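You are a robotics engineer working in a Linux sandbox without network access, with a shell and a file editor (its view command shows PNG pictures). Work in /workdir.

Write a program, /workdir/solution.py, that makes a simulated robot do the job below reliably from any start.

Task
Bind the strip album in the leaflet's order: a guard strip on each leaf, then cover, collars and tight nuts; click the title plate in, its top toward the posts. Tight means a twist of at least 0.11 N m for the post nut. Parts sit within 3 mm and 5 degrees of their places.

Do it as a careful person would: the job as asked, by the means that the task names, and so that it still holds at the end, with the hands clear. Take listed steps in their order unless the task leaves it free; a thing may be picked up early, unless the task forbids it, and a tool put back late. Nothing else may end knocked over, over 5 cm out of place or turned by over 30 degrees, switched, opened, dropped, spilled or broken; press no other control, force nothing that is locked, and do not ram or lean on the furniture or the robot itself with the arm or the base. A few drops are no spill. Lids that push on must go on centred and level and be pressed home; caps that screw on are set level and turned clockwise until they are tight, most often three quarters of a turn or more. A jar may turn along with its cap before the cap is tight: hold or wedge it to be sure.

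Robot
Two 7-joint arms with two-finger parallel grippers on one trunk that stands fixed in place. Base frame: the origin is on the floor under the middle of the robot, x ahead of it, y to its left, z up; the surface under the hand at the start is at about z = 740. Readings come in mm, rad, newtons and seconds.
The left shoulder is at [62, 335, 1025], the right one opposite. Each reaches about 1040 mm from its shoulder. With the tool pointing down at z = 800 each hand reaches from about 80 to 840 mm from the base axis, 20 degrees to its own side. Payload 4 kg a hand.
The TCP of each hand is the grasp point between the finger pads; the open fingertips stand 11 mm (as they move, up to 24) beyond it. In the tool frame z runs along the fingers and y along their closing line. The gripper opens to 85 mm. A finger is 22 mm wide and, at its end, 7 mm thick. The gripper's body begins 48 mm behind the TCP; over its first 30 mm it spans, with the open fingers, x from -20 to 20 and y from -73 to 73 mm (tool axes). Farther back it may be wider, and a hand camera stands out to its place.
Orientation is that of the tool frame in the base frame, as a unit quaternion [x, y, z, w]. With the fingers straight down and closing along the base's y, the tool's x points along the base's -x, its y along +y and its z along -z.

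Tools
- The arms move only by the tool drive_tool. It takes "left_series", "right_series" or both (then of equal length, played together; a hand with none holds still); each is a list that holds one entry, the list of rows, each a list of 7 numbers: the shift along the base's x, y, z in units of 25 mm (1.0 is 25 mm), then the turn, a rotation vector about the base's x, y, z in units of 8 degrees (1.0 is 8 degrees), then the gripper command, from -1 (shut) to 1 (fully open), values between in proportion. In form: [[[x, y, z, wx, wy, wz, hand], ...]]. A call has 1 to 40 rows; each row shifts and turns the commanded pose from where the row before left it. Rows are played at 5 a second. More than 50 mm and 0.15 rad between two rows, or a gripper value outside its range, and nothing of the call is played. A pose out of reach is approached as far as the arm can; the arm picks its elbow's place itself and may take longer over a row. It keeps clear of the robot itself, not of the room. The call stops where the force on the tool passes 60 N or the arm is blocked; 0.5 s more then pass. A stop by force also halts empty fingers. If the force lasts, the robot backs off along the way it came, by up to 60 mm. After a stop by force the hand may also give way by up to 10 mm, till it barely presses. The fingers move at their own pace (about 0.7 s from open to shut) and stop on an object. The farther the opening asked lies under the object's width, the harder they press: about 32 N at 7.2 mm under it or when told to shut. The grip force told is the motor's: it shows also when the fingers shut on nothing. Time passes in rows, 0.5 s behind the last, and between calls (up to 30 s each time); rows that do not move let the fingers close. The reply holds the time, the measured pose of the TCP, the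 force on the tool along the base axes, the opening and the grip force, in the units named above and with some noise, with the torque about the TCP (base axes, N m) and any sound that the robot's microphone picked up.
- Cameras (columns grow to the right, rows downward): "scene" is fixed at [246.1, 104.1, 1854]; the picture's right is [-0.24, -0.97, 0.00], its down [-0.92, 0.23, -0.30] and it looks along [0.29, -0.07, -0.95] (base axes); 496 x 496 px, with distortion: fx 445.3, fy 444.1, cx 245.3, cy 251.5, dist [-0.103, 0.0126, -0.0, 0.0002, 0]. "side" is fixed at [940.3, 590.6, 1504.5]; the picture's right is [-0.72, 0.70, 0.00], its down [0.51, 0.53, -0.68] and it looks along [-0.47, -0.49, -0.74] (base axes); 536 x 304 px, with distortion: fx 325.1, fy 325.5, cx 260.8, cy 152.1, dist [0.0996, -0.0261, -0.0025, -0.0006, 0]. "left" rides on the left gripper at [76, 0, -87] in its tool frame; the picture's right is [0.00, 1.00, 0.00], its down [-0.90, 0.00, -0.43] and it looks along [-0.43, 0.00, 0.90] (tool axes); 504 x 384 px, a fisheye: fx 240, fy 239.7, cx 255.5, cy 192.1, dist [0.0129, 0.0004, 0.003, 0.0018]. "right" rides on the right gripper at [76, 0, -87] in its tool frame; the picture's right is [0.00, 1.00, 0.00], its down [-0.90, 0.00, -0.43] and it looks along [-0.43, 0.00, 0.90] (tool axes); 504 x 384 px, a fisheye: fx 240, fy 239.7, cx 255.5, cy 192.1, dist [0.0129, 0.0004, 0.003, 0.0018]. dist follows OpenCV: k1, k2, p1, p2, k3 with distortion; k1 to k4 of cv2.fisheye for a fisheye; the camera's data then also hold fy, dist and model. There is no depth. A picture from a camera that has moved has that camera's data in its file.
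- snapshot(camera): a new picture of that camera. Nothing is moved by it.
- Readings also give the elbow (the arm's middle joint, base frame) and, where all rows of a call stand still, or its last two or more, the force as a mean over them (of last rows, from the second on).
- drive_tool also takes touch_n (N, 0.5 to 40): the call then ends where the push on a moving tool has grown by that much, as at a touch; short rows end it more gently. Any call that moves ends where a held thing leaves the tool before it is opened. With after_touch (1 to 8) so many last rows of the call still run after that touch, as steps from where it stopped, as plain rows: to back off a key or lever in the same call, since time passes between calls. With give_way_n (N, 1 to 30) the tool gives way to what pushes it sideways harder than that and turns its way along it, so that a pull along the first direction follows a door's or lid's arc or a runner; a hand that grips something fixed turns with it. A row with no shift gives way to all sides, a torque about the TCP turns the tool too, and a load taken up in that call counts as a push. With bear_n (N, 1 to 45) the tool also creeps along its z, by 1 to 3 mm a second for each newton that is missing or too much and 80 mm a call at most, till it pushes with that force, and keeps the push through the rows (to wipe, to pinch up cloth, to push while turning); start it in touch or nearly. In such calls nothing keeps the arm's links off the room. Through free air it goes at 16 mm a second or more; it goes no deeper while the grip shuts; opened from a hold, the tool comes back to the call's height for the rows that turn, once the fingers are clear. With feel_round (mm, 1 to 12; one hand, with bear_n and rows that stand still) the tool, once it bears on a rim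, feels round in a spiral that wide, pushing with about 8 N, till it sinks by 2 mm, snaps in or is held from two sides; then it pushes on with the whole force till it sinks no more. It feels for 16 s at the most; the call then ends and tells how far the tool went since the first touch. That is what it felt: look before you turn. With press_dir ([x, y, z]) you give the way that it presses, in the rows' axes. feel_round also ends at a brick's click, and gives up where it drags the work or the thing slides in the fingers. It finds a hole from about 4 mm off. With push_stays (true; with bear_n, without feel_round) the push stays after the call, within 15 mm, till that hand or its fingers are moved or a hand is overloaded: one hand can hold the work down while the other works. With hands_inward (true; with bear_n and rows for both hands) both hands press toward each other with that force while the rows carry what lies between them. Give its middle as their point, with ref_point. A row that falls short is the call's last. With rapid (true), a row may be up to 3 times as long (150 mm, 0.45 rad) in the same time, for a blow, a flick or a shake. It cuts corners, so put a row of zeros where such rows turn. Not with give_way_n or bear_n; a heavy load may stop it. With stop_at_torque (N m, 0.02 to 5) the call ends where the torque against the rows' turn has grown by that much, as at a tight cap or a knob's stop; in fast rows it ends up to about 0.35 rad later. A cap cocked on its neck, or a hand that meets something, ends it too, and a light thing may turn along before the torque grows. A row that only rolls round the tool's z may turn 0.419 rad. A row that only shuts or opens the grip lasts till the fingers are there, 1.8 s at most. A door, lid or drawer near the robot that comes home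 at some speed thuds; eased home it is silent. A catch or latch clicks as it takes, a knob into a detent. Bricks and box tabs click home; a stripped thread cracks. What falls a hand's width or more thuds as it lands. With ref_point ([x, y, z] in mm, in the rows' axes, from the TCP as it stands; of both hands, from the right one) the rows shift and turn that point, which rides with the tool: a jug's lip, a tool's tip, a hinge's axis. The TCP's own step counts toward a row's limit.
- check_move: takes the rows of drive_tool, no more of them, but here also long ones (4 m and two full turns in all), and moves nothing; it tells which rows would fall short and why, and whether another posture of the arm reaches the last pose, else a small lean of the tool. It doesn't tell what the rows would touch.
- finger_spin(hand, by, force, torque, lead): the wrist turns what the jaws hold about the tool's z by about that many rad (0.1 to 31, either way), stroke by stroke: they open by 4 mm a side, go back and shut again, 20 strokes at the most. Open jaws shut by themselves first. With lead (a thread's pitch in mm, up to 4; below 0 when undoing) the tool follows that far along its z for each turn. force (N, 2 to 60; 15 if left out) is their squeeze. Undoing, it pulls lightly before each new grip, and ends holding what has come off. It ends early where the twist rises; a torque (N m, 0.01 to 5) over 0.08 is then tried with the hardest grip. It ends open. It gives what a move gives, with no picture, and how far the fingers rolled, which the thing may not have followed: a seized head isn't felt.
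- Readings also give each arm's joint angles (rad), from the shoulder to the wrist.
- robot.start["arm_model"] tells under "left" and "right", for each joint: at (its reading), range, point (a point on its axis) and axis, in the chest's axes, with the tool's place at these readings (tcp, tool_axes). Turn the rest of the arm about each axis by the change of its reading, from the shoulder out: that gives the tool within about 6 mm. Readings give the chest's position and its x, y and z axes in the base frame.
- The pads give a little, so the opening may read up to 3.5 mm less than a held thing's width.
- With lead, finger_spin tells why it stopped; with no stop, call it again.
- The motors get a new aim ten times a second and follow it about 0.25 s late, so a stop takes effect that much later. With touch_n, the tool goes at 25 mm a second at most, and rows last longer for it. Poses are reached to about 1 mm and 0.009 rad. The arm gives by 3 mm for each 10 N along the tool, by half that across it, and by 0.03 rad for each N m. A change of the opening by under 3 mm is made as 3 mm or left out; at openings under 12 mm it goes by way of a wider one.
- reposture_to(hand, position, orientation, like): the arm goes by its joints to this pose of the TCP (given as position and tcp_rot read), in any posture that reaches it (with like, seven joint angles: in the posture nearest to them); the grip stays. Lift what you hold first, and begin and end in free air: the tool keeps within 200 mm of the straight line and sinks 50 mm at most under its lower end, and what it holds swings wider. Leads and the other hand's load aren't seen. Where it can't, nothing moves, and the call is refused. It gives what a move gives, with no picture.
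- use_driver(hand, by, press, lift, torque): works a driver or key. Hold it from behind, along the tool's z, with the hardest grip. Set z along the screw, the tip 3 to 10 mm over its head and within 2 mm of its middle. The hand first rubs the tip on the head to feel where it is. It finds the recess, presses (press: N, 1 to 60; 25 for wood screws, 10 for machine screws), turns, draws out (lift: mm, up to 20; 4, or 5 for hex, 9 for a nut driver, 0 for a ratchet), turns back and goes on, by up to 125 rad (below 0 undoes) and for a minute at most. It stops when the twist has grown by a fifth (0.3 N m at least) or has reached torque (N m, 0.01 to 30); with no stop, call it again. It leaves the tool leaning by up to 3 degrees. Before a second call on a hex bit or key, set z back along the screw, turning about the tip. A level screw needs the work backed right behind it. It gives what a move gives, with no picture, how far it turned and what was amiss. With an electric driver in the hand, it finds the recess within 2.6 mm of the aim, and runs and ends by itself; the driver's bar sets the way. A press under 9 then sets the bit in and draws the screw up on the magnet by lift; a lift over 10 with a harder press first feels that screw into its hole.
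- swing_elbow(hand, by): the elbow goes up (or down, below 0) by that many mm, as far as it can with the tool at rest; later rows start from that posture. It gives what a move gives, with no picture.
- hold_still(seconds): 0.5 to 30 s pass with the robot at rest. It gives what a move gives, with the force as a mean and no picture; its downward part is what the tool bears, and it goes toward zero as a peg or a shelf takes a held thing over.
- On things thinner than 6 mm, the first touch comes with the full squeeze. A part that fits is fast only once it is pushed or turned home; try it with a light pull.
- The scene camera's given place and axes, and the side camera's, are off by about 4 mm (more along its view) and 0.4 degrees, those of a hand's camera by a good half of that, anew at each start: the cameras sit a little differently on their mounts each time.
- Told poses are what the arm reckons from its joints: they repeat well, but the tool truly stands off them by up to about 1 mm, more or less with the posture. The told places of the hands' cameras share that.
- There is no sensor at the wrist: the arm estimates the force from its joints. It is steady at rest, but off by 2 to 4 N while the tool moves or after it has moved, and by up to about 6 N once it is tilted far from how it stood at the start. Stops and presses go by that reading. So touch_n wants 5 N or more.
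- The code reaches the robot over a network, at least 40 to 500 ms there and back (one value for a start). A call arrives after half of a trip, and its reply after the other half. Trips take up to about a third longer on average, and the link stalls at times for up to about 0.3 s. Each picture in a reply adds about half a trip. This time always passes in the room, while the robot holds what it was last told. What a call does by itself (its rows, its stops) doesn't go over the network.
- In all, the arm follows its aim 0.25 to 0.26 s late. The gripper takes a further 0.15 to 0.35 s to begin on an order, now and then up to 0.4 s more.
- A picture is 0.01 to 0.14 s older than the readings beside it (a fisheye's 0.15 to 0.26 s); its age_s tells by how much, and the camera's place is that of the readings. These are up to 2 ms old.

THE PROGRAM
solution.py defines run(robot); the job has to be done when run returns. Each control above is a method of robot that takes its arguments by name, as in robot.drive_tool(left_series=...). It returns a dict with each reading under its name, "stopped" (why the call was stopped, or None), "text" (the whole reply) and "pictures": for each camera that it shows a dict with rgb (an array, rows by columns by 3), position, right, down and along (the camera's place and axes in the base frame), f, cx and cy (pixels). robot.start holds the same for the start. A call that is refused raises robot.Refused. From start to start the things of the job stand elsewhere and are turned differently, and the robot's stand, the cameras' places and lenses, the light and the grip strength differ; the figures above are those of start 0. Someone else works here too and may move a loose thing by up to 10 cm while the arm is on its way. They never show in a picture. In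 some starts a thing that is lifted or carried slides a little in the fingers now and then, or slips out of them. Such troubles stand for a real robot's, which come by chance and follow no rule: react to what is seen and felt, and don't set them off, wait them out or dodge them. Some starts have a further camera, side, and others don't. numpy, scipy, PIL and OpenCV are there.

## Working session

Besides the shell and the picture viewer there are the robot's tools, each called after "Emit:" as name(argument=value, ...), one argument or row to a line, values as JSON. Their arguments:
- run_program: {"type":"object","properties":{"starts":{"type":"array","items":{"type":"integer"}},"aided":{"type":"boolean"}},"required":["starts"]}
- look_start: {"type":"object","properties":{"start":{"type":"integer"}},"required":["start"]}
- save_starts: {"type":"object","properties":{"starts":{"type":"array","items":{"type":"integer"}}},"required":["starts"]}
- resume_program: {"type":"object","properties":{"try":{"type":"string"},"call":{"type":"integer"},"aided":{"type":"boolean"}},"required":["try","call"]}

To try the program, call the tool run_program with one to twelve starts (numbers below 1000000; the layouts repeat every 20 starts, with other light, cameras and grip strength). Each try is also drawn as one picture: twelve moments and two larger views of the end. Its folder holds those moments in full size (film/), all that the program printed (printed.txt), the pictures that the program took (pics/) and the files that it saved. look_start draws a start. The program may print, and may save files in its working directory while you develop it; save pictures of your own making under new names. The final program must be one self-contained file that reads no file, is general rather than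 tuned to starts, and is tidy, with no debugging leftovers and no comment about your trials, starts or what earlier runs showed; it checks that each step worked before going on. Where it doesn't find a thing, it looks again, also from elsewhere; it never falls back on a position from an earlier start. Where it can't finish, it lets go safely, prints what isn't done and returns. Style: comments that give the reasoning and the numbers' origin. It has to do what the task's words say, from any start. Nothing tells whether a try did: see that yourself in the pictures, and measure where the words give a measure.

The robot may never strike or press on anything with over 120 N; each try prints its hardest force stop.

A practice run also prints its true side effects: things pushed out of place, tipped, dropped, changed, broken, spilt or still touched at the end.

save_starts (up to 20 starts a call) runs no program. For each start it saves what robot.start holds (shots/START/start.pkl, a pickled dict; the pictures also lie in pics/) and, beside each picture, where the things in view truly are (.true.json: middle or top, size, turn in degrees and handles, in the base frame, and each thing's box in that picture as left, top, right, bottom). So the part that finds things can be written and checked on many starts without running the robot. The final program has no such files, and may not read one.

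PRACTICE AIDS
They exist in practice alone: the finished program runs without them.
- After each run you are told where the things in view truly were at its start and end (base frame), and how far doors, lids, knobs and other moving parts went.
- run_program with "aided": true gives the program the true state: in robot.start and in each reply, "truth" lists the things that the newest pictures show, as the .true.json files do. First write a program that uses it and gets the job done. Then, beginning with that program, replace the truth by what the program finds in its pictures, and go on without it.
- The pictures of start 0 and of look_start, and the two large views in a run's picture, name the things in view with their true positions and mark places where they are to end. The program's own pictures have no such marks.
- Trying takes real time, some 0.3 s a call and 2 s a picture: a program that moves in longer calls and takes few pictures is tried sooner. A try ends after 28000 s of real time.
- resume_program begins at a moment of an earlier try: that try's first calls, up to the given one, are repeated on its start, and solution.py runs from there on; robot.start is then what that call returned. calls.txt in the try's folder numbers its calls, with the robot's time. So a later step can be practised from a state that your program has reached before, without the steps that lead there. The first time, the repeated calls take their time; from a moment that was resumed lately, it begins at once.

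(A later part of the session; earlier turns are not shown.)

```bash
cd /workdir && ls && wc -l src/* && cat build.sh && cat ed.py && cat src/a_geo.py src/b_view.py src/c_edges.py
```

```text
COL.pkl
FAR.pkl
LOAD.pkl
M.npy
MT.pkl
NUT.pkl
PL.pkl
SURV.pkl
TAKEN.pkl
TR.pkl
all.txt
base0.py
build.sh
dev.py
e1.py
e2.py
e3.py
ed.py
found.pkl
last.sh
lg.py
lib0.py
meas.py
mksurv.py
par.pkl
pics
plates.pkl
plates2.pkl
probe.py
q.py
q2.py
runs
sh.py
shots
solution.py
src
src_014
src_021
src_023
src_old
st.py
start0
t1.py
t10.py
t11.py
t12.py
t13.py
t14.py
t15.py
t16.py
t17.py
t18.py
t19.py
t2.py
t20.py
t21.py
t22.py
t23.py
t24.py
t25.py
t26.py
t27.py
t28.py
t29.py
t3.py
t30.py
t31.py
t32.py
t33.py
t34.py
t35.py
t36.py
t4.py
t40.py
t41.py
t42.py
t43.py
t44.py
t45.py
t5.py
t6.py
t7.py
t8.py
t9.py
v
x.sh
x1.py
x2.py
x3.py
x4.py
x5.py
x6.py
x7.py
   91 src/a_geo.py
  123 src/b_view.py
  168 src/c_edges.py
   88 src/d_parts.py
  201 src/d_sight.py
  214 src/e_arm.py
   50 src/f_album.py
  366 src/g_bench.py
  370 src/h_job.py
   49 src/z_dev.py
 1720 total
#!/bin/bash
cd /workdir
if [ "$1" = final ]; then cat src/[a-y]_*.py | grep -v '# DEV$' > solution.py; else cat src/[a-y]_*.py src/z_dev.py > solution.py; fi
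python -c "import ast;ast.parse(open('solution.py').read())" && wc -l solution.py
def sub(f,a,b):
    s=open('src/'+f).read(); assert s.count(a)==1,(f,a,s.count(a)); open('src/'+f,'w').write(s.replace(a,b))
def between(f,a,b,new):
    s=open('src/'+f).read(); i=s.index(a); j=s.index(b,i) if b else len(s); open('src/'+f,'w').write(s[:i]+new+s[j:])
"""Binds the strip album: leaves and guard strips, cover, title plate, collars and nuts."""
import copy
import itertools
from collections import Counter
from contextlib import suppress
from functools import partial

import cv2
import numpy as np
from scipy.optimize import linear_sum_assignment
from scipy.spatial.transform import Rotation

# Lengths are in mm and angles in degrees. A pose is a 4 x 4 matrix in the base frame.
TABLE = 740.0
RAIL = 10.0
POSTS = ((-50.0, 20.0), (50.0, 20.0))
POST_R, SHOULDER, POST_TOP = 2.5, 57.5, 65.5
HOLE_R = 3.2
UP = np.array([0.0, 0.0, 1.0])


# ---------------------------------------------------------------- poses

def pose(x=0.0, y=0.0, z=0.0, yaw=0.0):
    return twist([x, y, z, 0, 0, yaw])


def twist(six):
    """The pose given by a shift and a rotation vector."""
    out = np.eye(4)
    out[:3, :3] = cv2.Rodrigues(np.radians(np.array(six[3:], float)))[0]
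    out[:3, 3] = six[:3]
    return out


def untwist(t):
    return np.r_[t[:3, 3], Rotation.from_matrix(t[:3, :3]).as_rotvec(degrees=True)]


def inv(t):
    return np.linalg.inv(t)


def apply(t, points):
    return np.asarray(points, float) @ t[:3, :3].T + t[:3, 3]


def wrap(angle):
    return (angle + 180.0) % 360.0 - 180.0


def yaw_of(t):
    """Taken from the y axis, which stays level when a part or the tool pitches."""
    return np.degrees(np.arctan2(-t[0, 1], t[1, 1]))


def tilt_of(t):
    return np.degrees(np.arccos(min(1.0, abs(t[2, 2]))))


def at_height(t, z):
    out = t.copy()
    out[2, 3] = z
    return out


def levelled(t, z=None):
    return pose(*t[:2, 3], t[2, 3] if z is None else z, yaw_of(t))


def apart(a, b):
    return np.hypot(*(a[:2, 3] - b[:2, 3]))


def plane(where, half, step):
    """A grid of points on the x-y plane of a pose, with its rows along y."""
    nx, ny = (int(round(h / step)) for h in half)
    y, x = np.mgrid[-ny:ny + 1, -nx:nx + 1] * float(step)
    return apply(where, np.dstack([x, y, 0 * x]))


def outside(points, where, size):
    """How far points are from a box that stands centred on a pose; negative inside it.
    A size without a height gives the distance from the footprint."""
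    local = apply(inv(where), points) - (0, 0, size[-1] / 2)
    over = np.abs(local[..., :len(size)]) - np.array(size) / 2
    return np.linalg.norm(np.maximum(over, 0), axis=-1) + np.minimum(over.max(-1), 0)


DOWN = twist([0, 0, 0, 0, 180, 0])
FLIP = pose(yaw=180)


# ---------------------------------------------------------------- pictures

def reach(gap):
    """How far the fingertips stand beyond the TCP. They swing on 57.5 mm links:
    11 mm when open, 20 at a gap of 56 and 24.5 when nearly shut."""
    return np.sqrt(57.5 ** 2 - (gap / 2 - 5.6) ** 2) - 33.0


class View:
    """A picture with its camera's geometry."""

    def __init__(self, picture):
        self.rgb = np.asarray(picture["rgb"], np.float32)
        self.focal = np.array([picture["f"], picture.get("fy", picture["f"])])
        self.centre = np.array([picture["cx"], picture["cy"]])
        self.dist = np.r_[np.asarray(picture.get("dist", []), float), np.zeros(5)]
        self.fisheye = picture.get("model") == "fisheye"
        axes = np.array([picture["right"], picture["down"], picture["along"]], float).T
        self.pose = twist([*picture["position"], *Rotation.from_matrix(axes).as_rotvec(degrees=True)])
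        self.hand, self.blockers = None, []
        self.clear = np.zeros(self.rgb.shape[:2], np.uint8)
        self.clear[3:-3, 3:-3] = 1

    def project(self, points, camera=None):
        c = apply(inv(self.pose if camera is None else camera), points)
        k = self.dist
        if self.fisheye:
            r = np.hypot(c[..., 0], c[..., 1]) + 1e-9
            t = np.arctan2(r, c[..., 2])
            q = t * t
            xy = c[..., :2] * (t * (1 + q * (k[0] + q * (k[1] + q * (k[2] + q * k[3])))) / r)[..., None]
        else:
            a, b = np.moveaxis(np.clip(c[..., :2] / np.maximum(c[..., 2:], 1.0), -1.3, 1.3), -1, 0)
            q = a * a + b * b
            s = 1 + q * (k[0] + q * (k[1] + q * k[4]))
            xy = np.stack([a * s + 2 * k[2] * a * b + k[3] * (q + 2 * a * a),
                           b * s + 2 * k[3] * a * b + k[2] * (q + 2 * b * b)], -1)
        return xy * self.focal + self.centre

    def ride(self, hand, mount, gap):
        """Puts the camera on a hand and masks the gripper and the fisheye's dark corners."""
        self.hand, self.pose = hand, hand @ mount
        rows, cols = self.clear.shape
        v, u = np.mgrid[:rows, :cols]
        self.clear[np.hypot(u - self.centre[0], v - self.centre[1]) > 1.08 * self.focal[0]] = 0
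        tip, y = reach(gap), gap / 2
        solids = [[(12, y - .7, tip + 1), (12, y + 8.5, tip + 1), (12, y - .7, tip - 39), (12, y + 20, tip - 39)],
                  [(15, y + 3, tip - 36), (15, y + 39, tip - 41), (15, 76, -56), (15, 60, -80), (15, 12, -80)],
                  [(20, y + 1, tip - 42), (20, y + 16, tip - 42), (20, 6, -80), (20, 22, -80)],
                  [(22, 0, -53), (22, 40, -53), (38, 0, -84), (38, 40, -84)]]
        for solid, side in itertools.product(solids, (1, -1)):
            corners = [(s * a, side * b, c) for a, b, c in solid for s in (1, -1)]
            hull = cv2.convexHull(self.project(apply(hand @ DOWN, corners)).round().astype(np.int32))
            cv2.fillConvexPoly(self.clear, hull, 0)
        return self

    def toned(self, tone):
        """The view in shades of grey, as given by one of the tone functions."""
        out = copy.copy(self)
        out.rgb = np.dstack([np.clip(tone(*np.moveaxis(self.rgb, 2, 0)), 0, 255)] * 3)
        return out

    def sample(self, uv):
        flat = uv.reshape(len(uv), -1, 2).astype(np.float32)
        colour = cv2.remap(self.rgb, flat[..., 0], flat[..., 1], cv2.INTER_CUBIC)
        return np.clip(colour, 0, 255).reshape(*uv.shape[:-1], 3)

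    def sees(self, points, uv=None):
        """Which points are in the picture and not behind the gripper or a known box."""
        uv = self.project(points) if uv is None else uv
        pixel = np.clip(uv.round().astype(int), 0, np.array(self.clear.shape[::-1]) - 1)
        ok = self.clear[pixel[..., 1], pixel[..., 0]] > 0
        for where, size in self.blockers:
            ok &= ~behind_box(apply(inv(where), points), apply(inv(where), self.pose[:3, 3]), size, 1.2)
        return ok

    def plan(self, where, half, step):
        """The picture redrawn on the x-y plane of a pose (rows along its y), and where that is valid."""
        points = plane(where, half, step)
        uv = self.project(points)
        return self.sample(uv), self.sees(points, uv)


def behind_box(points, eye, size, margin):
    """Whether a box that stands centred on z = 0 lies between the points and the eye."""
    high = np.array([size[0] / 2 + margin, size[1] / 2 + margin, size[2]])
    ray = eye - points + 1e-9
    a, b = (high * (-1, -1, 0) - points) / ray, (high - points) / ray
    leaves = np.maximum(a, b).min(-1)
    return (np.minimum(a, b).max(-1) < leaves) & (leaves > 0)


def brass(red, green, blue):
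    """Brass mirrors the room, so its brightness is patchy, but its lack of blue is even."""
    return 300 * (1.3 * green - 0.3 * red - blue) / (green + 20)


def white(red, green, blue):
    """White differs most from wood in blue, which is also the last colour to wash out."""
    return blue


def black(red, green, blue):
    """Black plastic shines grey at some angles, so it is told by being neither bright nor warm."""
    return 200 - 0.4 * red - 0.8 * (red - blue)


def paper(red, green, blue):
    """Paper in shade is no brighter than the wood, but it is less warm."""
    return 400 * blue / (red + 20) - 150


def chroma(red, green, blue):
    """Colour without brightness: the logarithms of red and of blue over green."""
    return np.stack([np.log((red + 8) / (green + 8)), np.log((blue + 8) / (green + 8))], -1)


def toward(colour):
    """The tone that rises from the table's wood toward a colour."""
    a, b = map(float, np.array(colour) / np.hypot(*colour))
    return lambda red, green, blue: 80 + a * (red - green) + b * (blue - green)


# ---------------------------------------------------------------- edge models
# A model maps the camera's place in a part's frame to rows of edge samples. Shade is +1
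# where the outside must be the brighter side, -1 for the darker and 0 for either.
POINT, OUT, ALONG, SHADE = slice(0, 3), slice(3, 6), slice(6, 9), 9


def segment(a, b, outward, shade=0, pitch=3.0):
    a, b = np.array(a, float), np.array(b, float)
    length = np.linalg.norm(b - a)
    s = np.linspace(1.2, length - 1.2, max(2, int(length / pitch)))[:, None] / length
    return np.hstack([a + s * (b - a), np.tile([*outward, *(b - a) / length, shade], (len(s), 1))])


def rectangle(half_x, y0, y1, z, shade=0):
    """Ends are sampled more densely than sides: they alone fix the lengthwise place."""
    return np.vstack([segment((-half_x, y0, z), (half_x, y0, z), (0, -1, 0), shade),
                      segment((-half_x, y1, z), (half_x, y1, z), (0, 1, 0), shade),
                      segment((-half_x, y0, z), (-half_x, y1, z), (-1, 0, 0), shade, 1.8),
                      segment((half_x, y0, z), (half_x, y1, z), (1, 0, 0), shade, 1.8)])


def ring(x, y, z, radius, shade=0, count=16):
    a = (np.arange(count) + 0.5) * 2 * np.pi / count
    out = np.c_[np.cos(a), np.sin(a), 0 * a]
    return np.c_[(x, y, z) + radius * out, out, np.cross(UP, out), 0 * a + shade]


def facing(edges, eye):
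    """How wide a wall 1 mm high below each edge looks from the eye; negative if it faces away."""
    to_eye = eye - edges[:, POINT]
    return (to_eye * edges[:, OUT]).sum(1) / np.abs(to_eye[:, 2])


def outline(edges, height, eye):
    """A prism's silhouette: the lower edge where the wall faces the eye, else the upper one."""
    out = edges.copy()
    out[facing(edges, eye) > 0, 2] -= height
    return out


def bore(x, y, z, depth, eye, shade=0):
    """A hole's rim, without the side where its wall shows and blurs into the top face."""
    rim = ring(x, y, z, HOLE_R, shade, 20)
    return rim[-facing(rim, eye) * depth < 0.9]


def flanks(x, y, z0, z1, radius, eye):
    """The two silhouette lines of an upright cylinder."""
    to_eye = np.array([eye[0] - x, eye[1] - y, 0.0])
    far = np.linalg.norm(to_eye)
    if far < 4 * radius:
        return np.zeros((0, 10))
    lean, lines = radius / far, []
    for side in (1, -1):
        out = (lean * to_eye + side * np.sqrt(1 - lean ** 2) * np.cross(UP, to_eye)) / far
        lines.append(segment((x, y, z0) + radius * out, (x, y, z1) + radius * out, out, 0, 1.8))
    return np.vstack(lines)


# ---------------------------------------------------------------- fitting edge models

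class Fit:
    """A fitted pose; support is the share of the visible edge samples that the picture bears out."""

    def __init__(self, where, support, count, fix=None):
        self.pose, self.support, self.count, self.fix = where, support, count, fix


def find_edges(view, camera, where, model, span):
    """Searches span pixels across each visible edge sample. Gives the samples, the pixels
    found, the normals, each edge's polarity, and which searches found anything."""
    edges = model(apply(inv(where), camera[:3, 3]))
    edges = edges[view.sees(apply(where, edges[:, POINT]))]
    if not len(edges):
        return np.zeros((0, 3)), np.zeros((0, 2)), np.zeros((0, 2)), np.zeros(0), np.zeros(0, bool)
    uv, out, along = (view.project(apply(where, edges[:, POINT] + 0.05 * step), camera)
                      for step in (0, edges[:, OUT], edges[:, ALONG]))
    along = (along - uv) / (np.linalg.norm(along - uv, axis=1)[:, None] + 1e-12)
    normal = along[:, ::-1] * (1, -1)
    normal *= np.sign((normal * (out - uv)).sum(1))[:, None]
    s = np.arange(-span - 1.0, span + 1.01, 0.25)
    line = uv[:, None] + s[:, None] * normal[:, None]
    colour = sum(view.sample(line + k * along[:, None]) for k in (-1.2, 0, 1.2)) / 3
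    rise, s = colour[:, 6:] - colour[:, :-6], s[3:-3]
    polarity = np.sign(rise @ (0.2, 0.7, 0.1))
    # Contrast counts relative to the brightness at that place, so shade does not hide an edge.
    strength = np.linalg.norm(rise, axis=2) / np.sqrt(colour.mean((1, 2)) + 20)[:, None]
    a, b, c = strength[:, :-2], strength[:, 1:-1], strength[:, 2:]
    peak = (b >= a) & (b > c) & (b > 0.9) & (polarity[:, 1:-1] * edges[:, SHADE, None] >= 0)
    best = (peak * b / (1 + (s[1:-1] / span) ** 2)).argmax(1)
    row = np.arange(len(uv))
    a, b, c = a[row, best], b[row, best], c[row, best]
    offset = s[best + 1] + 0.125 * np.clip((a - c) / (a - 2 * b + c - 1e-9), -1, 1)
    return edges[:, POINT], uv + offset[:, None] * normal, normal, polarity[row, best + 1], peak.any(1)


def fit(views, model, guess, sigma, spans=(4, 3, 2, 1.5), mount_sigma=(0,) * 6):
    """Robust least squares of a model's edges on pictures. sigma tells how far the part may be
    from the guess, along and about its own axes; mount_sigma does so for the camera's mount.
    One more unknown takes up bloom: blur shifts every edge toward its dark side."""
    sigma = np.r_[sigma, mount_sigma, 0.4]
    free, x = np.flatnonzero(sigma), np.zeros(13)

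    def residuals(x):
        where, fix = guess @ twist(x[:6]), twist(x[6:12])
        return np.concatenate([((view.project(apply(where, p), view.pose @ fix) - uv) * n).sum(1) - x[12] * sign
                               for view, (p, uv, n, sign, _) in zip(views, found)])

    for span in spans:
        found = [find_edges(v, v.pose @ twist(x[6:12]), guess @ twist(x[:6]), model, span) for v in views]
        ok = np.concatenate([f[4] for f in found])
        if ok.sum() < 6:
            return Fit(guess, 0.0, len(ok))
        r = residuals(x)
        slope = np.array([(residuals(x + 1e-3 * np.eye(13)[i]) - r) * 1e3 for i in free]).T
        for scale in span * np.array([0.7, 0.5, 0.35, 0.3, 0.3]):
            w = 2.0 * ok / (1 + (r / scale) ** 2) ** 2
            step = np.linalg.solve(slope.T @ (slope * w[:, None]) + np.diag(sigma[free] ** -2.0),
                                   -slope.T @ (w * r) - x[free] / sigma[free] ** 2)
            x[free] += step
            r = r + slope @ step
    good = np.split(ok & (np.abs(r) < 0.7), np.cumsum([len(f[4]) for f in found])[:-1])
    support = min(g.sum() / max(len(g), 8) for g in good)
    return Fit(guess @ twist(x[:6]), support, len(ok), twist(x[6:12]))


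def edge_field(view, where, half, step, tone):
    """Edges on a plane as vectors whose length levels off at 1, so that an outline counts by how
    complete it is, not by its contrast. Without a tone, the angles are doubled to drop the polarity."""
    image, valid = (view.toned(tone) if tone else view).plan(where, half, step)
    image = cv2.GaussianBlur(image, (0, 0), 0.7)
    gx, gy = (cv2.Sobel(image, cv2.CV_32F, i, 1 - i) / 8 for i in (1, 0))
    power = (gx * gx + gy * gy).sum(2)
    if tone:
        field = -np.dstack([gx[..., 0], gy[..., 0]]) * np.sqrt(3 * power)[..., None]
        faint = 60.0
    else:
        field = np.dstack([(gx * gx - gy * gy).sum(2), 2 * (gx * gy).sum(2)])
        faint = 0.3 * (cv2.blur(image.mean(2), (7, 7)) + 20)
    field *= (cv2.erode(np.uint8(valid), np.ones((3, 3))) / (power + faint))[..., None]
    return cv2.GaussianBlur(field, (0, 0), 0.6)


def score_map(view, edges, where, half, turns, step, tone=None):
    """For each place within half of a pose: how well level edges match there, and at which turn."""
    radius = int(np.hypot(edges[:, 0], edges[:, 1]).max() / step) + 2
    field = edge_field(view, where @ pose(z=edges[:, 2].max()), np.add(half, radius * step), step, tone)
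    best = turn = None
    for angle in turns:
        cell = (apply(pose(yaw=angle), edges[:, POINT])[:, :2] / step).round().astype(int) + radius
        phase = (1 if tone else 2) * (np.arctan2(edges[:, 4], edges[:, 3]) + np.radians(angle))
        template = np.zeros((2 * radius + 1, 2 * radius + 1, 2), np.float32)
        np.add.at(template, (cell[:, 1], cell[:, 0]), np.c_[np.cos(phase), np.sin(phase)] / len(edges))
        score = cv2.matchTemplate(field, template, cv2.TM_CCORR)
        if best is None:
            best, turn = score, np.full(score.shape, float(angle))
        turn[score > best] = angle
        best = np.maximum(best, score)
    return best, turn


def peak(score, turn, where, step):
    """The highest score of a map and its pose."""
    row, col = np.unravel_index(score.argmax(), score.shape)
    return score[row, col], where @ pose((col - score.shape[1] // 2) * step, (row - score.shape[0] // 2) * step,
                                         0, turn[row, col])
```

```bash
cd /workdir && cat src/d_parts.py src/d_sight.py
```

```text
# ---------------------------------------------------------------- the parts
# A part's frame has its origin under its middle, x along it and y toward the posts' side.
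# Outlines are drawn 0.2 mm inside the nominal size because the edges are eased.

def leaf_edges(eye):
    body = outline(rectangle(71.8, -27.8, 10.3, 6), 6, eye)
    hinge = outline(rectangle(71.8, 12.5, 27.8, 2), 2, eye)
    return np.vstack([body[body[:, 4] < 0.5], hinge[hinge[:, 4] > -0.5], rectangle(55.3, -22.0, 3.4, 6, -1)]
                     + [bore(x, y, 2, 2, eye) for x, y in POSTS])


def strip_edges(eye):
    return np.vstack([outline(rectangle(71.9, -7.4, 7.4, 4, -1), 0, eye)]
                     + [bore(x, 0, 4, 0, eye, 1) for x, _ in POSTS])


def cover_edges(eye):
    return np.vstack([outline(rectangle(74.8, -28.8, 28.8, 7), 7, eye), rectangle(29.6, -19.5, 1.6, 7)]
                     + [bore(x, y, 7, 7, eye) for x, y in POSTS])


def board_outline(eye):
    return outline(rectangle(74.8, -29.8, 29.8, 7.7, 1), 7.4, eye)


def post_edges(eye, foot):
    """Both posts above a height. The tip is chamfered over its last 1.2 mm."""
    edges = []
    for x, y in POSTS:
        tip = ring(x, y, POST_TOP - 1.2, POST_R, 0, 12)
        slant = facing(tip, eye)
        edges += [flanks(x, y, foot, POST_TOP - 1, POST_R, eye), tip[(slant < 0.02) & (slant > -1)]]
    return np.vstack(edges)


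def board_edges(eye):
    return np.vstack([board_outline(eye), post_edges(eye, 20)])


def plate_edges(eye):
    return outline(rectangle(28.8, -9.7, 9.7, 9), 8.7, eye)


def collar_edges(eye):
    return np.vstack([outline(ring(0, 0, 6, 8.9, 0, 36), 6, eye), ring(0, 0, 6, HOLE_R, 0, 12)])


def nut_edges(eye):
    return outline(ring(0, 0, 8, 10.5, -1, 40), 7.8, eye)


class Kind:
    """A kind of part: its size, its edge model, its chroma less that of the wood, the tone in
    which it stands out, the height of what it is laid out on, and its bite: how far above its
    underside the fingertips end in a grip. Grips are as deep as rack and seat allow, up to
    10.5 mm, so that a part which slides in the fingers is still held."""

    def __init__(self, name, size, edges, colour, tone=None, base=RAIL, bite=-8.5):
        self.name, self.size, self.edges, self.base, self.bite = name, size, edges, base, bite
        self.colour, self.tone = np.array(colour), tone or toward(colour)
        self.length, self.width, self.height = size
        self.round, self.long = self.length == self.width, self.length > 100
        # Glare turns a flat face of brass or of a warm colour white.
        self.tones = [self.tone, white] if colour[1] < -0.2 and not self.round else [self.tone]
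        if self.round:
            self.contour = ring(0, 0, 0.6 * self.height, self.width / 2 + 0.4, 0, 32)
        else:
            self.contour = rectangle(self.length / 2, -self.width / 2, self.width / 2, self.height - 1)

    def turns(self, span, step):
        """Turns up to span either way, so close that the part's ends move by 1.5 steps between them."""
        return [0] if self.round else np.linspace(-span, span, 2 * int(span * self.length / (170 * step) + 1) + 1)


MAROON = (0.4, 0.33)
BOARD = Kind("back board", (150, 60, 8), board_edges, MAROON, base=0, bite=0.3)
# In the leaflet's order, from the bottom up.
LEAVES = [Kind(name + " leaf", (144, 56, 6), leaf_edges, colour) for name, colour in (
    ("yellow", (0.01, -0.57)), ("blue", (-0.51, 0.64)), ("red", (0.62, 0.2)),
    ("green", (-0.6, -0.11)), ("orange", (0.29, -0.31)), ("purple", (0.1, 0.75)))]
HUES = dict(zip(LEAVES, (45, 216, 3, 130, 25, 268)))
STRIP = Kind("guard strip", (144, 15, 4), strip_edges, (-0.15, 0.2), white, bite=-6.5)
COVER = Kind("cover", (150, 58, 7), cover_edges, MAROON, bite=-3.5)
PLATE = Kind("title plate", (58, 20, 9), plate_edges, (0.08, -0.69), brass, bite=2.8)
COLLAR = Kind("collar", (18, 18, 6), collar_edges, (-0.12, 0.22), black, base=0, bite=0.0)
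NUT = Kind("nut", (21, 21, 11), nut_edges, (0.1, -0.8), brass, base=0, bite=0.3)


# ---------------------------------------------------------------- finding things from afar

def sight(views, contour, turns, tone, where, half, most, taken=(), step=2.5):
    """The places outside the taken boxes where at least two views show a contour, the best first.
    Each comes with its score and with the pose that each view gives it. The fixed camera may be
    30 mm off, and all its pictures count as one view."""
    half = np.round(np.array(half) / step) * step
    scores, turned = (np.array(a) for a in zip(*(score_map(v, contour, where, half, turns, step, tone) for v in views)))
    fixed = np.array([v.hand is None for v in views])
    slack = np.where(fixed, 30.0, 5.0)
    near = np.array([cv2.dilate(s, np.ones((2 * int(d / step) + 1,) * 2)) for s, d in zip(scores, slack)])
    second = np.sort([*near[~fixed], near[fixed].max(0, initial=0)], 0)[-2]
    trusted = scores * np.where(fixed, 0.7, 1.0)[:, None, None]
    total = (second + trusted.max(0)) / 2
    turn = np.take_along_axis(turned, trusted.argmax(0)[None], 0)[0]
    points = plane(where, half, step)
    for box, size in taken:
        total[outside(points, box, size[:2]) < 4] = 0
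    finds = []
    for _ in range(most):
        score, found = peak(total, turn, where, step)
        off = outside(points, found, (0, 0))
        seen = [(v, *peak(s * (off <= d), t, where, step)) for v, s, t, d in zip(views, scores, turned, slack)]
        finds.append((score, found, [(v, p) for v, s, p in seen if s > 0.75 * score]))
        size = 2 * np.abs(contour[:, :2]).max(0)
        total[outside(points, found, size) < max(size.min() / 2 - 2, 9)] = 0
    return finds


WOOD = (0.19, -0.3)


def mismatch(kind, sightings):
    """How far a thing's chroma is from that of a kind. The wood around it gives the camera's cast, and
    only the half of its face without gloss counts. In sunlight the strong colours are cut off at 255,
    so the expected ones are too; where two are, the view hardly counts."""
    errors, weights = [0.3], [1e-3]
    for view, where in sightings:
        face = view.plan(where @ pose(z=kind.height - 1), 0.46 * np.array(kind.size[:2]) - 3, 2)[0].reshape(-1, 3)
        face = np.median(face[np.argsort(chroma(*face.T) @ kind.colour)[len(face) // 2:]], 0)
        around, wood = view.plan(at_height(where, TABLE), (200, 200), 6)
        red, green, blue = np.moveaxis(around, 2, 0)
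        wood &= (blue <= green) & (green <= red + 5) & (green > 0.7 * red) & (blue > 0.5 * green) & (red < 245)
        warmth, coolth = kind.colour + (np.median(chroma(*around[wood].T), 0) if wood.sum() > 100 else WOOD)
        ratios = np.exp([warmth, 0, coolth])
        expected = np.minimum((face[ratios.argmin()] + 8) * ratios / ratios.min() - 8, 255)
        errors.append(np.linalg.norm(chroma(*face) - chroma(*expected)))
        weights.append(0.1 if np.median(face) > 240 else 1.0)
    return np.average(errors, 0, weights)


def find(kind, views, where, half, most, taken):
    """Likely poses of parts of a kind, the best first, each with a merit from its outline and colour.
    A matt part's chroma varies by 0.1 with the light, that of the dark or shiny ones by more."""
    step = 4.0 if kind.width > 50 else 2.5
    leeway = 0.25 if kind.tone is brass else 0.15 if kind in (BOARD, COVER) else 0.1
    rated = [(score - max(0.0, mismatch(kind, seen) - leeway), found) for tone in kind.tones for score, found, seen
             in sight(views, kind.contour, kind.turns(90, step), tone, where, half, most + 3, taken, step)]
    finds = []
    for merit, found in sorted(rated, key=lambda item: -item[0]):
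        if all(outside(found[:3, 3], better, kind.size[:2]) > 0.6 * kind.width for _, better in finds):
            finds.append((merit, found))
    return finds[:most]


def tint(view, leaf):
    """The saturation and hue of the half of a leaf's face that is without print. Sunlight pales
    orange and yellow from a saturation of 0.68 and lifts their hue toward 60; this is undone."""
    face = view.plan(leaf @ pose(z=5), (66, 24), 2)[0].reshape(-1, 3)
    face = np.median(face[np.argsort(face.min(1) / (face.max(1) + 1))[:len(face) // 2]], 0)
    hue, saturation, _ = cv2.cvtColor(face[None, None], cv2.COLOR_RGB2HSV)[0, 0]
    return saturation, hue * np.sqrt(min(1.0, saturation / 0.68)) if hue < 70 else hue


def find_leaves(kinds, views, where, half, taken):
    """Leaves as pairs of kind and pose. One in the sun may be as pale as the wood, so they are told
    by their outline and print, which two views must bear out. The colours are then dealt out among
    them, each leaf's hue coming from the view in which it is the least washed out."""
    model, leaves, hues = kinds[0], [], []
    finds = [found for tone in [kind.tone for kind in kinds] + [white] for found in sight(
        views, model.contour, model.turns(90, 4), tone, where, half, 8 if tone is white else 3, taken, 4)]
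    for _, rough, seen in sorted(finds, key=lambda found: -found[0]):
        if all(outside(rough[:3, 3], leaf, model.size[:2]) > 0 for leaf in leaves):
            fits = [(view, match(view, model, [p, p @ FLIP], [4, 4, 3, 2, 2, 3])) for view, p in seen]
            tints = [tint(view, found.pose) for view, found in fits if found.support > FOUND]
            if len(tints) >= 2:
                leaves.append(rough)
                hues.append(max(tints)[1])
                note("  leaf", fmt(rough), sorted(round(float(f.support), 2) for _, f in fits)[-2], np.round(max(tints), 2))  # DEV
    errors = np.abs(wrap(np.subtract.outer([HUES[kind] for kind in kinds], hues)))
    return [(kinds[i], leaves[j]) for i, j in zip(*linear_sum_assignment(np.minimum(errors, 40) ** 2)) if errors[i, j] < 35]


# The leaflet is an A3 sheet that leans back by 35 degrees. Its frame is at the middle of its
# foot, with x pointing behind it; SHEET is the frame of its face, with y up the slope.
SHEET = pose(yaw=-90) @ twist([0, 0, 0, 55, 0, 0])


def find_leaflet(views):
    """Of all long edges on the table, the one that has a slope above it whose print shows alike in
    the hands' views. Where along the edge they agree also tells where the sheet's middle is."""
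    def agreement(foot):
        plans = (grey.plan(foot @ SHEET @ pose(0, 130, 5), (480, 96), 6) for grey in greys)
        marks = [(np.tanh((image - cv2.blur(image, (9, 1)))[..., 0] / 15), valid) for image, valid in plans]
        alike = sum((a * b - 0.2 * (a * a + b * b)) * (u & v) for (a, u), (b, v) in itertools.combinations(marks, 2))
        along = np.convolve(alike.sum(0), np.ones(69), "same")
        return along.max(), foot @ pose(0, 480 - 6 * along.argmax())

    greys = [view.toned(lambda red, green, blue: cv2.GaussianBlur(green, (0, 0), 1.5))
             for view in views if view.hand is not None]
    edge = segment((0, -212, 1), (0, 212, 1), (-1, 0, 0))
    feet = [foot for tone in (paper, None) for _, foot, _ in sight(
        views, edge, np.arange(-36, 37, 1.5), tone, pose(720, 0, TABLE), (220, 240), 12, step=4)]
    _, rough = max(map(agreement, feet), key=lambda found: found[0])
    return sight(views, edge, np.arange(-6, 7, 1.5), paper, rough, (32, 12), 1, step=4)[0][1]


# ---------------------------------------------------------------- measuring from close up
# A model on its part has a support of 0.7 to 1; turned end for end, or on another thing, it has less.
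FOUND, CERTAIN = 0.68, 0.87


def match(view, kind, guesses, sigma, edges=None):
    """The best fit from several guesses; the later ones are left out once a fit is certain."""
    best, shadings = None, [view.toned(brass), view] if kind.tone is brass else [view]
    for guess in guesses:
        for shaded in shadings:
            found = fit([shaded], edges or kind.edges, guess, sigma, (5, 4, 3, 2, 1.5))
            if best is None or found.support > best.support + 0.04:
                best = found
            if best.support > CERTAIN:
                return best
    return best


def on_level(view, kind, where, z):
    """Where a part would have to lie on another level to show at the same place in a view."""
    eye, middle = view.pose[:3, 3], apply(where, kind.height / 2 * UP)
    x, y, _ = eye + (middle - eye) * (z + kind.height / 2 - eye[2]) / (middle[2] - eye[2])
    return pose(x, y, z, yaw_of(where))


def measure(view, kind, guess, levels=(), lies_flat=False):
    """A part within 30 mm and 12 degrees of a guess, at the guess's height or on one of the levels.
    Only a long part's size tells its height and tilt, unless it is known to lie flat; where these
    are within their noise of a level, it is taken to lie flat there."""
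    def guesses():
        yield guess if kind.long else levelled(guess)
        for z, tone in itertools.product(heights, kind.tones):
            flat = levelled(guess, z)
            _, rough = peak(*score_map(view, kind.contour, flat, (30, 30), kind.turns(12, 1.5), 1.5, tone), flat, 1.5)
            yield rough
            if kind.long:
                yield rough @ FLIP

    heights = [guess[2, 3]] + [z for z in levels if abs(z - guess[2, 3]) > 2]
    in_plane = [3, 3, 0.3, 0, 0, 0 if kind.round else 3]
    found = match(view, kind, guesses(), [4, 4, 5, 4, 4, 4] if kind.long and not lies_flat else in_plane)
    note("  measure", kind.name, fmt(found.pose), round(found.support, 2), found.count)  # DEV
    z = min(levels or heights, key=lambda level: abs(level - found.pose[2, 3]))
    if kind.long and abs(z - found.pose[2, 3]) < 2.9 and np.abs(found.pose[2, :2] * kind.size[:2]).max() < 6:
        found.pose = match(view, kind, [on_level(view, kind, found.pose, z)], in_plane).pose
    return found


def measure_leaning(view, kind, guess, levels):
    """A long part within 50 mm and 24 degrees of a guess that has one edge on a level and may lean on something."""
    finds = []
    for roll, z in itertools.product((-60, -42, -22, 0, 22, 42, 60), levels):
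        slope = levelled(guess, z + abs(np.sin(np.radians(roll))) * kind.width / 2) @ twist([0, 0, 0, roll, 0, 0])
        finds.append(peak(*score_map(view, kind.contour, slope, (50, 50), kind.turns(24, 2.5), 2.5, kind.tone), slope, 2.5))
    finds.sort(key=lambda found: -found[0])
    return match(view, kind, (rough @ turn for _, rough in finds[:6] for turn in (pose(), FLIP)), [6, 6, 10, 10, 8, 5])


# The main strokes of the title "COIL STRIPS" on the plate's face, as x0, y0, x1, y1.
TITLE = [(x, -2, x, 2) for x in (-22, -16.6, -13, -10.6, -7.7, 3.7, 7.6, 10, 12.8, 15.7)] + [
    (-7.7, -2.2, -5, -2.2), (-2, 1, 0.6, -1), (2, 2.2, 5.5, 2.2), (17.8, 0.5, 17.8, 2), (19.6, 1, 22.2, -1)]


def uprightness(view, plate):
    """By how much better the title reads with its top toward the plate's y than the other way.
    The letters show darker or brighter than the brass, with what it mirrors, so each quarter
    of the title is matched in the shading that suits it."""
    def detail(image):
        return cv2.GaussianBlur(image, (0, 0), 1) - cv2.GaussianBlur(image, (0, 0), sigmaX=6, sigmaY=1)

    def likeness(template):
        quarters = [[cv2.matchTemplate(image[:, x:x + 73], template[:, x:x + 48], cv2.TM_CCOEFF_NORMED)
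                     for image in shadings] for x in range(0, 192, 48)]
        return np.max(quarters, 1).mean(0).max()

    title = np.zeros((28, 192), np.float32)
    for stroke in (4 * np.array(TITLE) + (96, 14, 96, 14)).round().astype(int).tolist():
        cv2.line(title, tuple(stroke[:2]), tuple(stroke[2:]), 1, 3)
    title = detail(cv2.GaussianBlur(title, (0, 0), 1.2))
    green, yellow = (v.plan(plate @ pose(z=PLATE.height), (27, 6.5), 0.25)[0][..., 1] for v in (view, view.toned(brass)))
    shadings = [detail(green), detail(-green), detail(-yellow)]
    return likeness(title) - likeness(cv2.flip(title, -1))
```

```bash
cd /workdir && cat src/e_arm.py src/f_album.py
```

```text
# ---------------------------------------------------------------- the arms

# With the TCP at this height the fingertips pass 15 mm above a nut on its post.
CLEAR = 850.0
# The wrist's centre lies 309.5 behind the TCP. The elbow's stops keep it between 237 and 736
# from the shoulder; a little is left spare.
WRIST, SPAN = 309.5, (241.0, 733.0)


class Trouble(Exception):
    """A step did not work out."""


class OutOfReach(Trouble):
    """No hand can get at a place."""


class Arm:
    """One arm. Its poses are those of the hand: the TCP with z up, the camera on its -x side
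    and the fingers closing along its y. load is the kind of part it holds, held that part's
    pose in the hand."""

    def __init__(self, robot, name):
        self.robot, self.name = robot, name
        self.side = 1 if name == "left" else -1
        self.shoulder = np.array([62.0, 335.0 * self.side, 1025.0])
        self.load, self.held, self.heard = None, pose(), ""
        self.read(robot.start)
        self.aim, self.order = self.pose, self.gap
        self.mount = inv(self.pose) @ View(robot.start["pictures"][name]).pose

    def read(self, reply):
        tool = np.eye(4)
        tool[:3, :3] = Rotation.from_quat(reply[self.name + "_tcp_rot"]).as_matrix()
        tool[:3, 3] = reply[self.name + "_position"]
        self.pose = tool @ DOWN
        self.gap = reply[self.name + "_finger_gap"]
        self.joints = reply[self.name + "_joint angles"]
        self.wrist = -self.side * np.degrees(self.joints[6])
        self.stopped = reply.get("stopped") or ""
        self.heard += str(reply.get("heard") or "")

    def look(self):
        """The camera's place is derived from the hand's reading: its told place wanders 1 mm against that."""
        picture = self.robot.snapshot(camera=self.name)["pictures"][self.name]
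        return View(picture).ride(self.pose, self.mount, self.gap)

    def untwist_shoulder(self):
        """A shoulder that is wound half round reaches the same poses only as far as its stop. With the
        upper arm upright, as it is when parked, it unwinds while the hand stays nearly still."""
        if self.joints[1] < 0 or abs(self.joints[2]) > 1.5:
            tool = self.pose @ DOWN
            with suppress(self.robot.Refused):
                self.read(self.robot.reposture_to(
                    hand=self.name, position=tool[:3, 3].tolist(), like=[-0.65, 0.1, 0.0, 2.1, 0.0, 1.0, 0.65],
                    orientation=Rotation.from_matrix(tool[:3, :3]).as_quat().tolist()))
            note("untwisted", self.name, self.joints, six(inv(self.aim) @ self.pose))  # DEV
            self.aim = self.pose

    def safe_height(self):
        """A load is carried no higher than it takes to pass 10 mm above the posts."""
        return TABLE + POST_TOP + 10 + max(reach(self.gap), -self.held[2, 3]) if self.load else CLEAR

    def easy_yaw(self, where):
        """The wrist is in the middle of its range when the camera is on the side away from the shoulder."""
        x, y, _ = where[:3, 3] - self.shoulder
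        return np.degrees(np.arctan2(y, x)) - 180.0

    def winding(self, where):
        return wrap(yaw_of(where) - self.easy_yaw(where))

    def strain(self, where):
        return abs(self.winding(where))

    def _extension(self, where):
        """The level way from the shoulder to the wrist, its length, and the limits of that length."""
        way = apply(where, WRIST * UP) - self.shoulder
        return way[:2], np.hypot(*way[:2]), np.sqrt(np.maximum(np.square(SPAN) - way[2] ** 2, 0))

    def margin(self, where):
        """How far a pose lies inside the arm's reach, which is taken to end 150 across the middle."""
        _, length, (near, far) = self._extension(where)
        return min(length - near, far - length, self.side * where[1, 3] + 150)

    def _state(self, where):
        """Place, yaw, pitch and roll. Yaw is counted from the wrist's middle, so no turn crosses its stop."""
        yaw, pitch, roll = Rotation.from_matrix(where[:3, :3]).as_euler("ZYX", degrees=True)
        easy = self.easy_yaw(where)
        return np.r_[where[:3, 3], easy + wrap(yaw - easy), pitch, roll]

    def _path(self, targets, step):
        """Poses along straight lines through the targets, each drawn into reach. They are at most
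        step mm and 8 degrees apart, or 23 degrees where the hand only rolls."""
        state = self._state(self.aim)
        wound = self.easy_yaw(self.aim) + self.wrist
        state[3] = wound + wrap(state[3] - wound)
        for target in targets:
            goal = self._state(target)
            change = goal - state
            rolls = np.abs(np.delete(change, 3)).max() < 1e-6 and tilt_of(target) < 0.01
            count = int(max(np.linalg.norm(change[:3]) / step, np.linalg.norm(change[3:]) / (23.1 if rolls else 8))) + 1
            for between in np.linspace(state, goal, count + 1)[1:]:
                where = twist([*between[:3], *Rotation.from_euler("ZYX", between[3:], True).as_rotvec(degrees=True)])
                way, length, limits = self._extension(where)
                yield pose(*way * (np.clip(length, *limits) / length - 1)) @ where
            state = goal

    def push(self, *targets, step=5.0, **options):
        """A move in which the hand may bear on something. Rows add to the commanded pose, which is
        not told, so aim keeps count of it; after a stop it is about where the hand is."""
        grip, rows = float(np.clip(self.order / 42.5 - 1, -1, 1)), []
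        for where in list(self._path(targets, step)):
            row = np.r_[(where - self.aim)[:3, 3] / 25, untwist(where @ inv(self.aim))[3:] / 8]
            pieces = int(np.linalg.norm(row[:3]) / 1.95) + 1
            rows += [(row / pieces).round(7).tolist() + [grip]] * pieces
            self.aim = where
        rows += [[0.0] * 6 + [grip]] * (1 if targets else 2)
        for first in range(0, len(rows), 40):
            try:
                self.read(self.robot.drive_tool(**{self.name + "_series": [rows[first:first + 40]]}, **options))
            except self.robot.Refused as refusal:
                self.stopped = f"refused: {refusal}"
            if self.stopped:
                self.aim = self.pose
                break
        # The pads give by up to 3.5 mm; fingers that close by more have lost their part.
        if self.load and self.gap < self.load.width - 5:
            raise Trouble(f"the {self.load.name} is not in the fingers")
        if self.stopped and "as much as was asked" not in self.stopped:
            raise Trouble(f"the {self.name} arm {self.stopped}")

    def go(self, *targets, step=40.0):
        """A move through free air. The hand settles up to 0.5 mm off the commanded pose, so one
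        reading corrects the count of that pose only in part, unless it is far off."""
        for tolerance in (1.5, 3.0):
            self.push(*targets, step=step)
            off = untwist(inv(self.aim) @ self.pose)
            error = max(np.linalg.norm(off[:3]), np.linalg.norm(off[3:]))
            if error < tolerance:
                self.aim = self.aim @ twist(0.35 * off)
                return
            note("  astray", self.name, off.round(1))  # DEV
            if error > 12:
                # More than the count can be off: something holds the hand back, so the push is taken off.
                self.push(self.pose)
                break
            self.aim, targets = self.pose, targets[-1:]
        self.aim = self.pose
        raise Trouble(f"the {self.name} arm fell short")

    def feel(self, target, force=8, step=4.0):
        """Goes toward a target till the hand touches something; tells how far above it the hand stays."""
        self.push(target, step=step, touch_n=force)
        note("  feel", self.name, six(inv(target) @ self.pose), bool(self.stopped))  # DEV
        return self.pose[2, 3] - target[2, 3]

    def wriggle(self, depth, radius):
        """Goes down in circles that widen and close again, so that a hole finds its post. The arm is
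        soft, 1.2 N for each mm, so what stays caught is pressed only lightly."""
        s = np.linspace(0, 1, 21)[1:]
        circle = radius * np.sqrt(np.abs(np.sin(np.pi * s))) * np.exp(5j * np.pi * s)
        self.push(*(pose(c.real, c.imag, -z) @ self.aim for c, z in zip(circle, depth * s)))
        note("  wriggle", six(inv(self.aim) @ self.pose))  # DEV

    def ease(self):
        """Takes the downward push off without lifting the hand."""
        self.push(at_height(self.aim, self.pose[2, 3]))

    def jaws(self, gap):
        self.order = gap
        self.push()

    def grip(self, kind, where):
        """Closes 8 mm under the part's width, for about 23 N. The pads centre and square a flat part."""
        self.load, self.held = kind, inv(self.pose) @ where
        self.jaws(kind.width - 8)
        self.held = inv(self.pose) @ where
        self.held[1, 3] = 0
        if tilt_of(self.held) < 2:
            self.held = pose(*self.held[:3, 3], 0 if kind.round else 180 * round(yaw_of(self.held) / 180))
        note("  grip", self.name, kind.name, self.gap, six(self.held))  # DEV
        if self.gap > kind.width + 4:
            raise Trouble(f"the fingers did not close on the {kind.name}")

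    def look_at_load(self):
        """Measures how the load sits in the hand, and gives the view. A long part can be followed if it
        slides or swings between the pads. In a small one a slide down looks like a shift toward the
        camera, and is taken for one unless it is more than a grip can be off. The near wall of a
        brass part mirrors what is below it, so only its far edges count."""
        def far_edges(eye):
            edges = kind.edges(eye)
            return edges[facing(edges, eye) < 0.15]

        view, kind = self.look(), self.load
        expected = self.pose @ self.held
        if kind.long:
            slides = (twist([x, 0, z, 0, pitch, 0]) for pitch in (0, 6, -6, 12, -12) for x in (0, 5, -5) for z in (0, -4, -8))
            found = match(view, kind, (expected @ slide for slide in slides), [1.5, 1, 1.5, 1.5, 2, 1])
            sure = found.support > FOUND
        else:
            found = match(view, kind, (self.pose @ pose(x) @ self.held for x in (0, -2.5)), [1.5, 0.3, 0, 0, 0, 0],
                          far_edges if kind.tone is brass else None)
            shift = (inv(self.pose) @ found.pose - self.held)[0, 3]
            sure = found.support > (0.6 if kind is PLATE else 0.45) and -4.5 < shift < 2.2
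            if shift < (-1.5 if kind.tone is brass else -0.8):
                ray = apply(self.held, kind.height / 2 * UP) - self.mount[:3, 3]
                found.pose = expected @ pose(z=-shift * ray[2] / ray[0])
        note("  load", six(inv(expected) @ found.pose), round(found.support, 2), self.gap)  # DEV
        if not sure:
            raise Trouble(f"the {kind.name} has shifted in the fingers")
        self.held, view.blockers = inv(self.pose) @ found.pose, [(found.pose, kind.size)]
        return view


# ---------------------------------------------------------------- the album

class Album:
    """The back board's pose, and the parts on it so far with their seats in its frame."""

    def __init__(self, where):
        self.pose, self.parts = where, [(BOARD, pose())]

    def top(self):
        return [(kind, seat) for kind, seat in self.parts if kind.long][-1]

    def height(self):
        kind, seat = self.top()
        return seat[2, 3] + kind.height

    def fittings(self):
        return [(self.pose @ seat, kind.size) for kind, seat in self.parts if not kind.long]

    def boxes(self):
        posts = [(self.pose @ pose(*post), (5, 5, POST_TOP)) for post in POSTS]
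        return [(self.pose, (*BOARD.size[:2], self.height()))] + posts + self.fittings()

    def on_post(self, where):
        return min(apart(self.pose @ pose(*post), where) for post in POSTS) < 8

    def track(self, view, top=None, by_posts=True):
        """Finds the album by its top layer, or by a new top, which has to prove to lie flat at its height.
        As a layer has 0.7 mm of play, the posts and the board's foot then refine the pose. Tells whether
        the album was found."""
        def fixed_edges(eye):
            foot = board_outline(eye)
            return np.vstack([foot[(facing(foot, eye) > 0) | (kind is BOARD)], post_edges(eye, seat[2, 3] + kind.height + 2)])

        kind, seat = top or self.top()
        view.blockers += self.fittings()
        layer = measure(view, kind, self.pose @ seat, lies_flat=top is None)
        if layer.support < FOUND or tilt_of(layer.pose) > 1 or abs(layer.pose[2, 3] - TABLE - seat[2, 3]) > 2.5:
            return False
        # A strip looks the same end for end.
        turned = kind is STRIP and abs(wrap(yaw_of(layer.pose) - yaw_of(self.pose))) > 90
        where = layer.pose @ (FLIP if turned else pose()) @ inv(seat)
        posts = fit([view], fixed_edges, where, [0.7, 0.7, 0.3, 0, 0, 0.5], (3, 2, 1.5))
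        note("  track", six(inv(self.pose) @ where), "posts", six(inv(where) @ posts.pose), round(posts.support, 2), posts.count)  # DEV
        # A layer far from where it should be counts only with the posts in it, or as the cover that is on.
        if posts.support < 0.62 and apart(where, self.pose) > 5 and (top or kind is not COVER):
            return False
        self.pose = levelled(posts.pose if by_posts and posts.support > 0.45 else where, TABLE)
        return True
```

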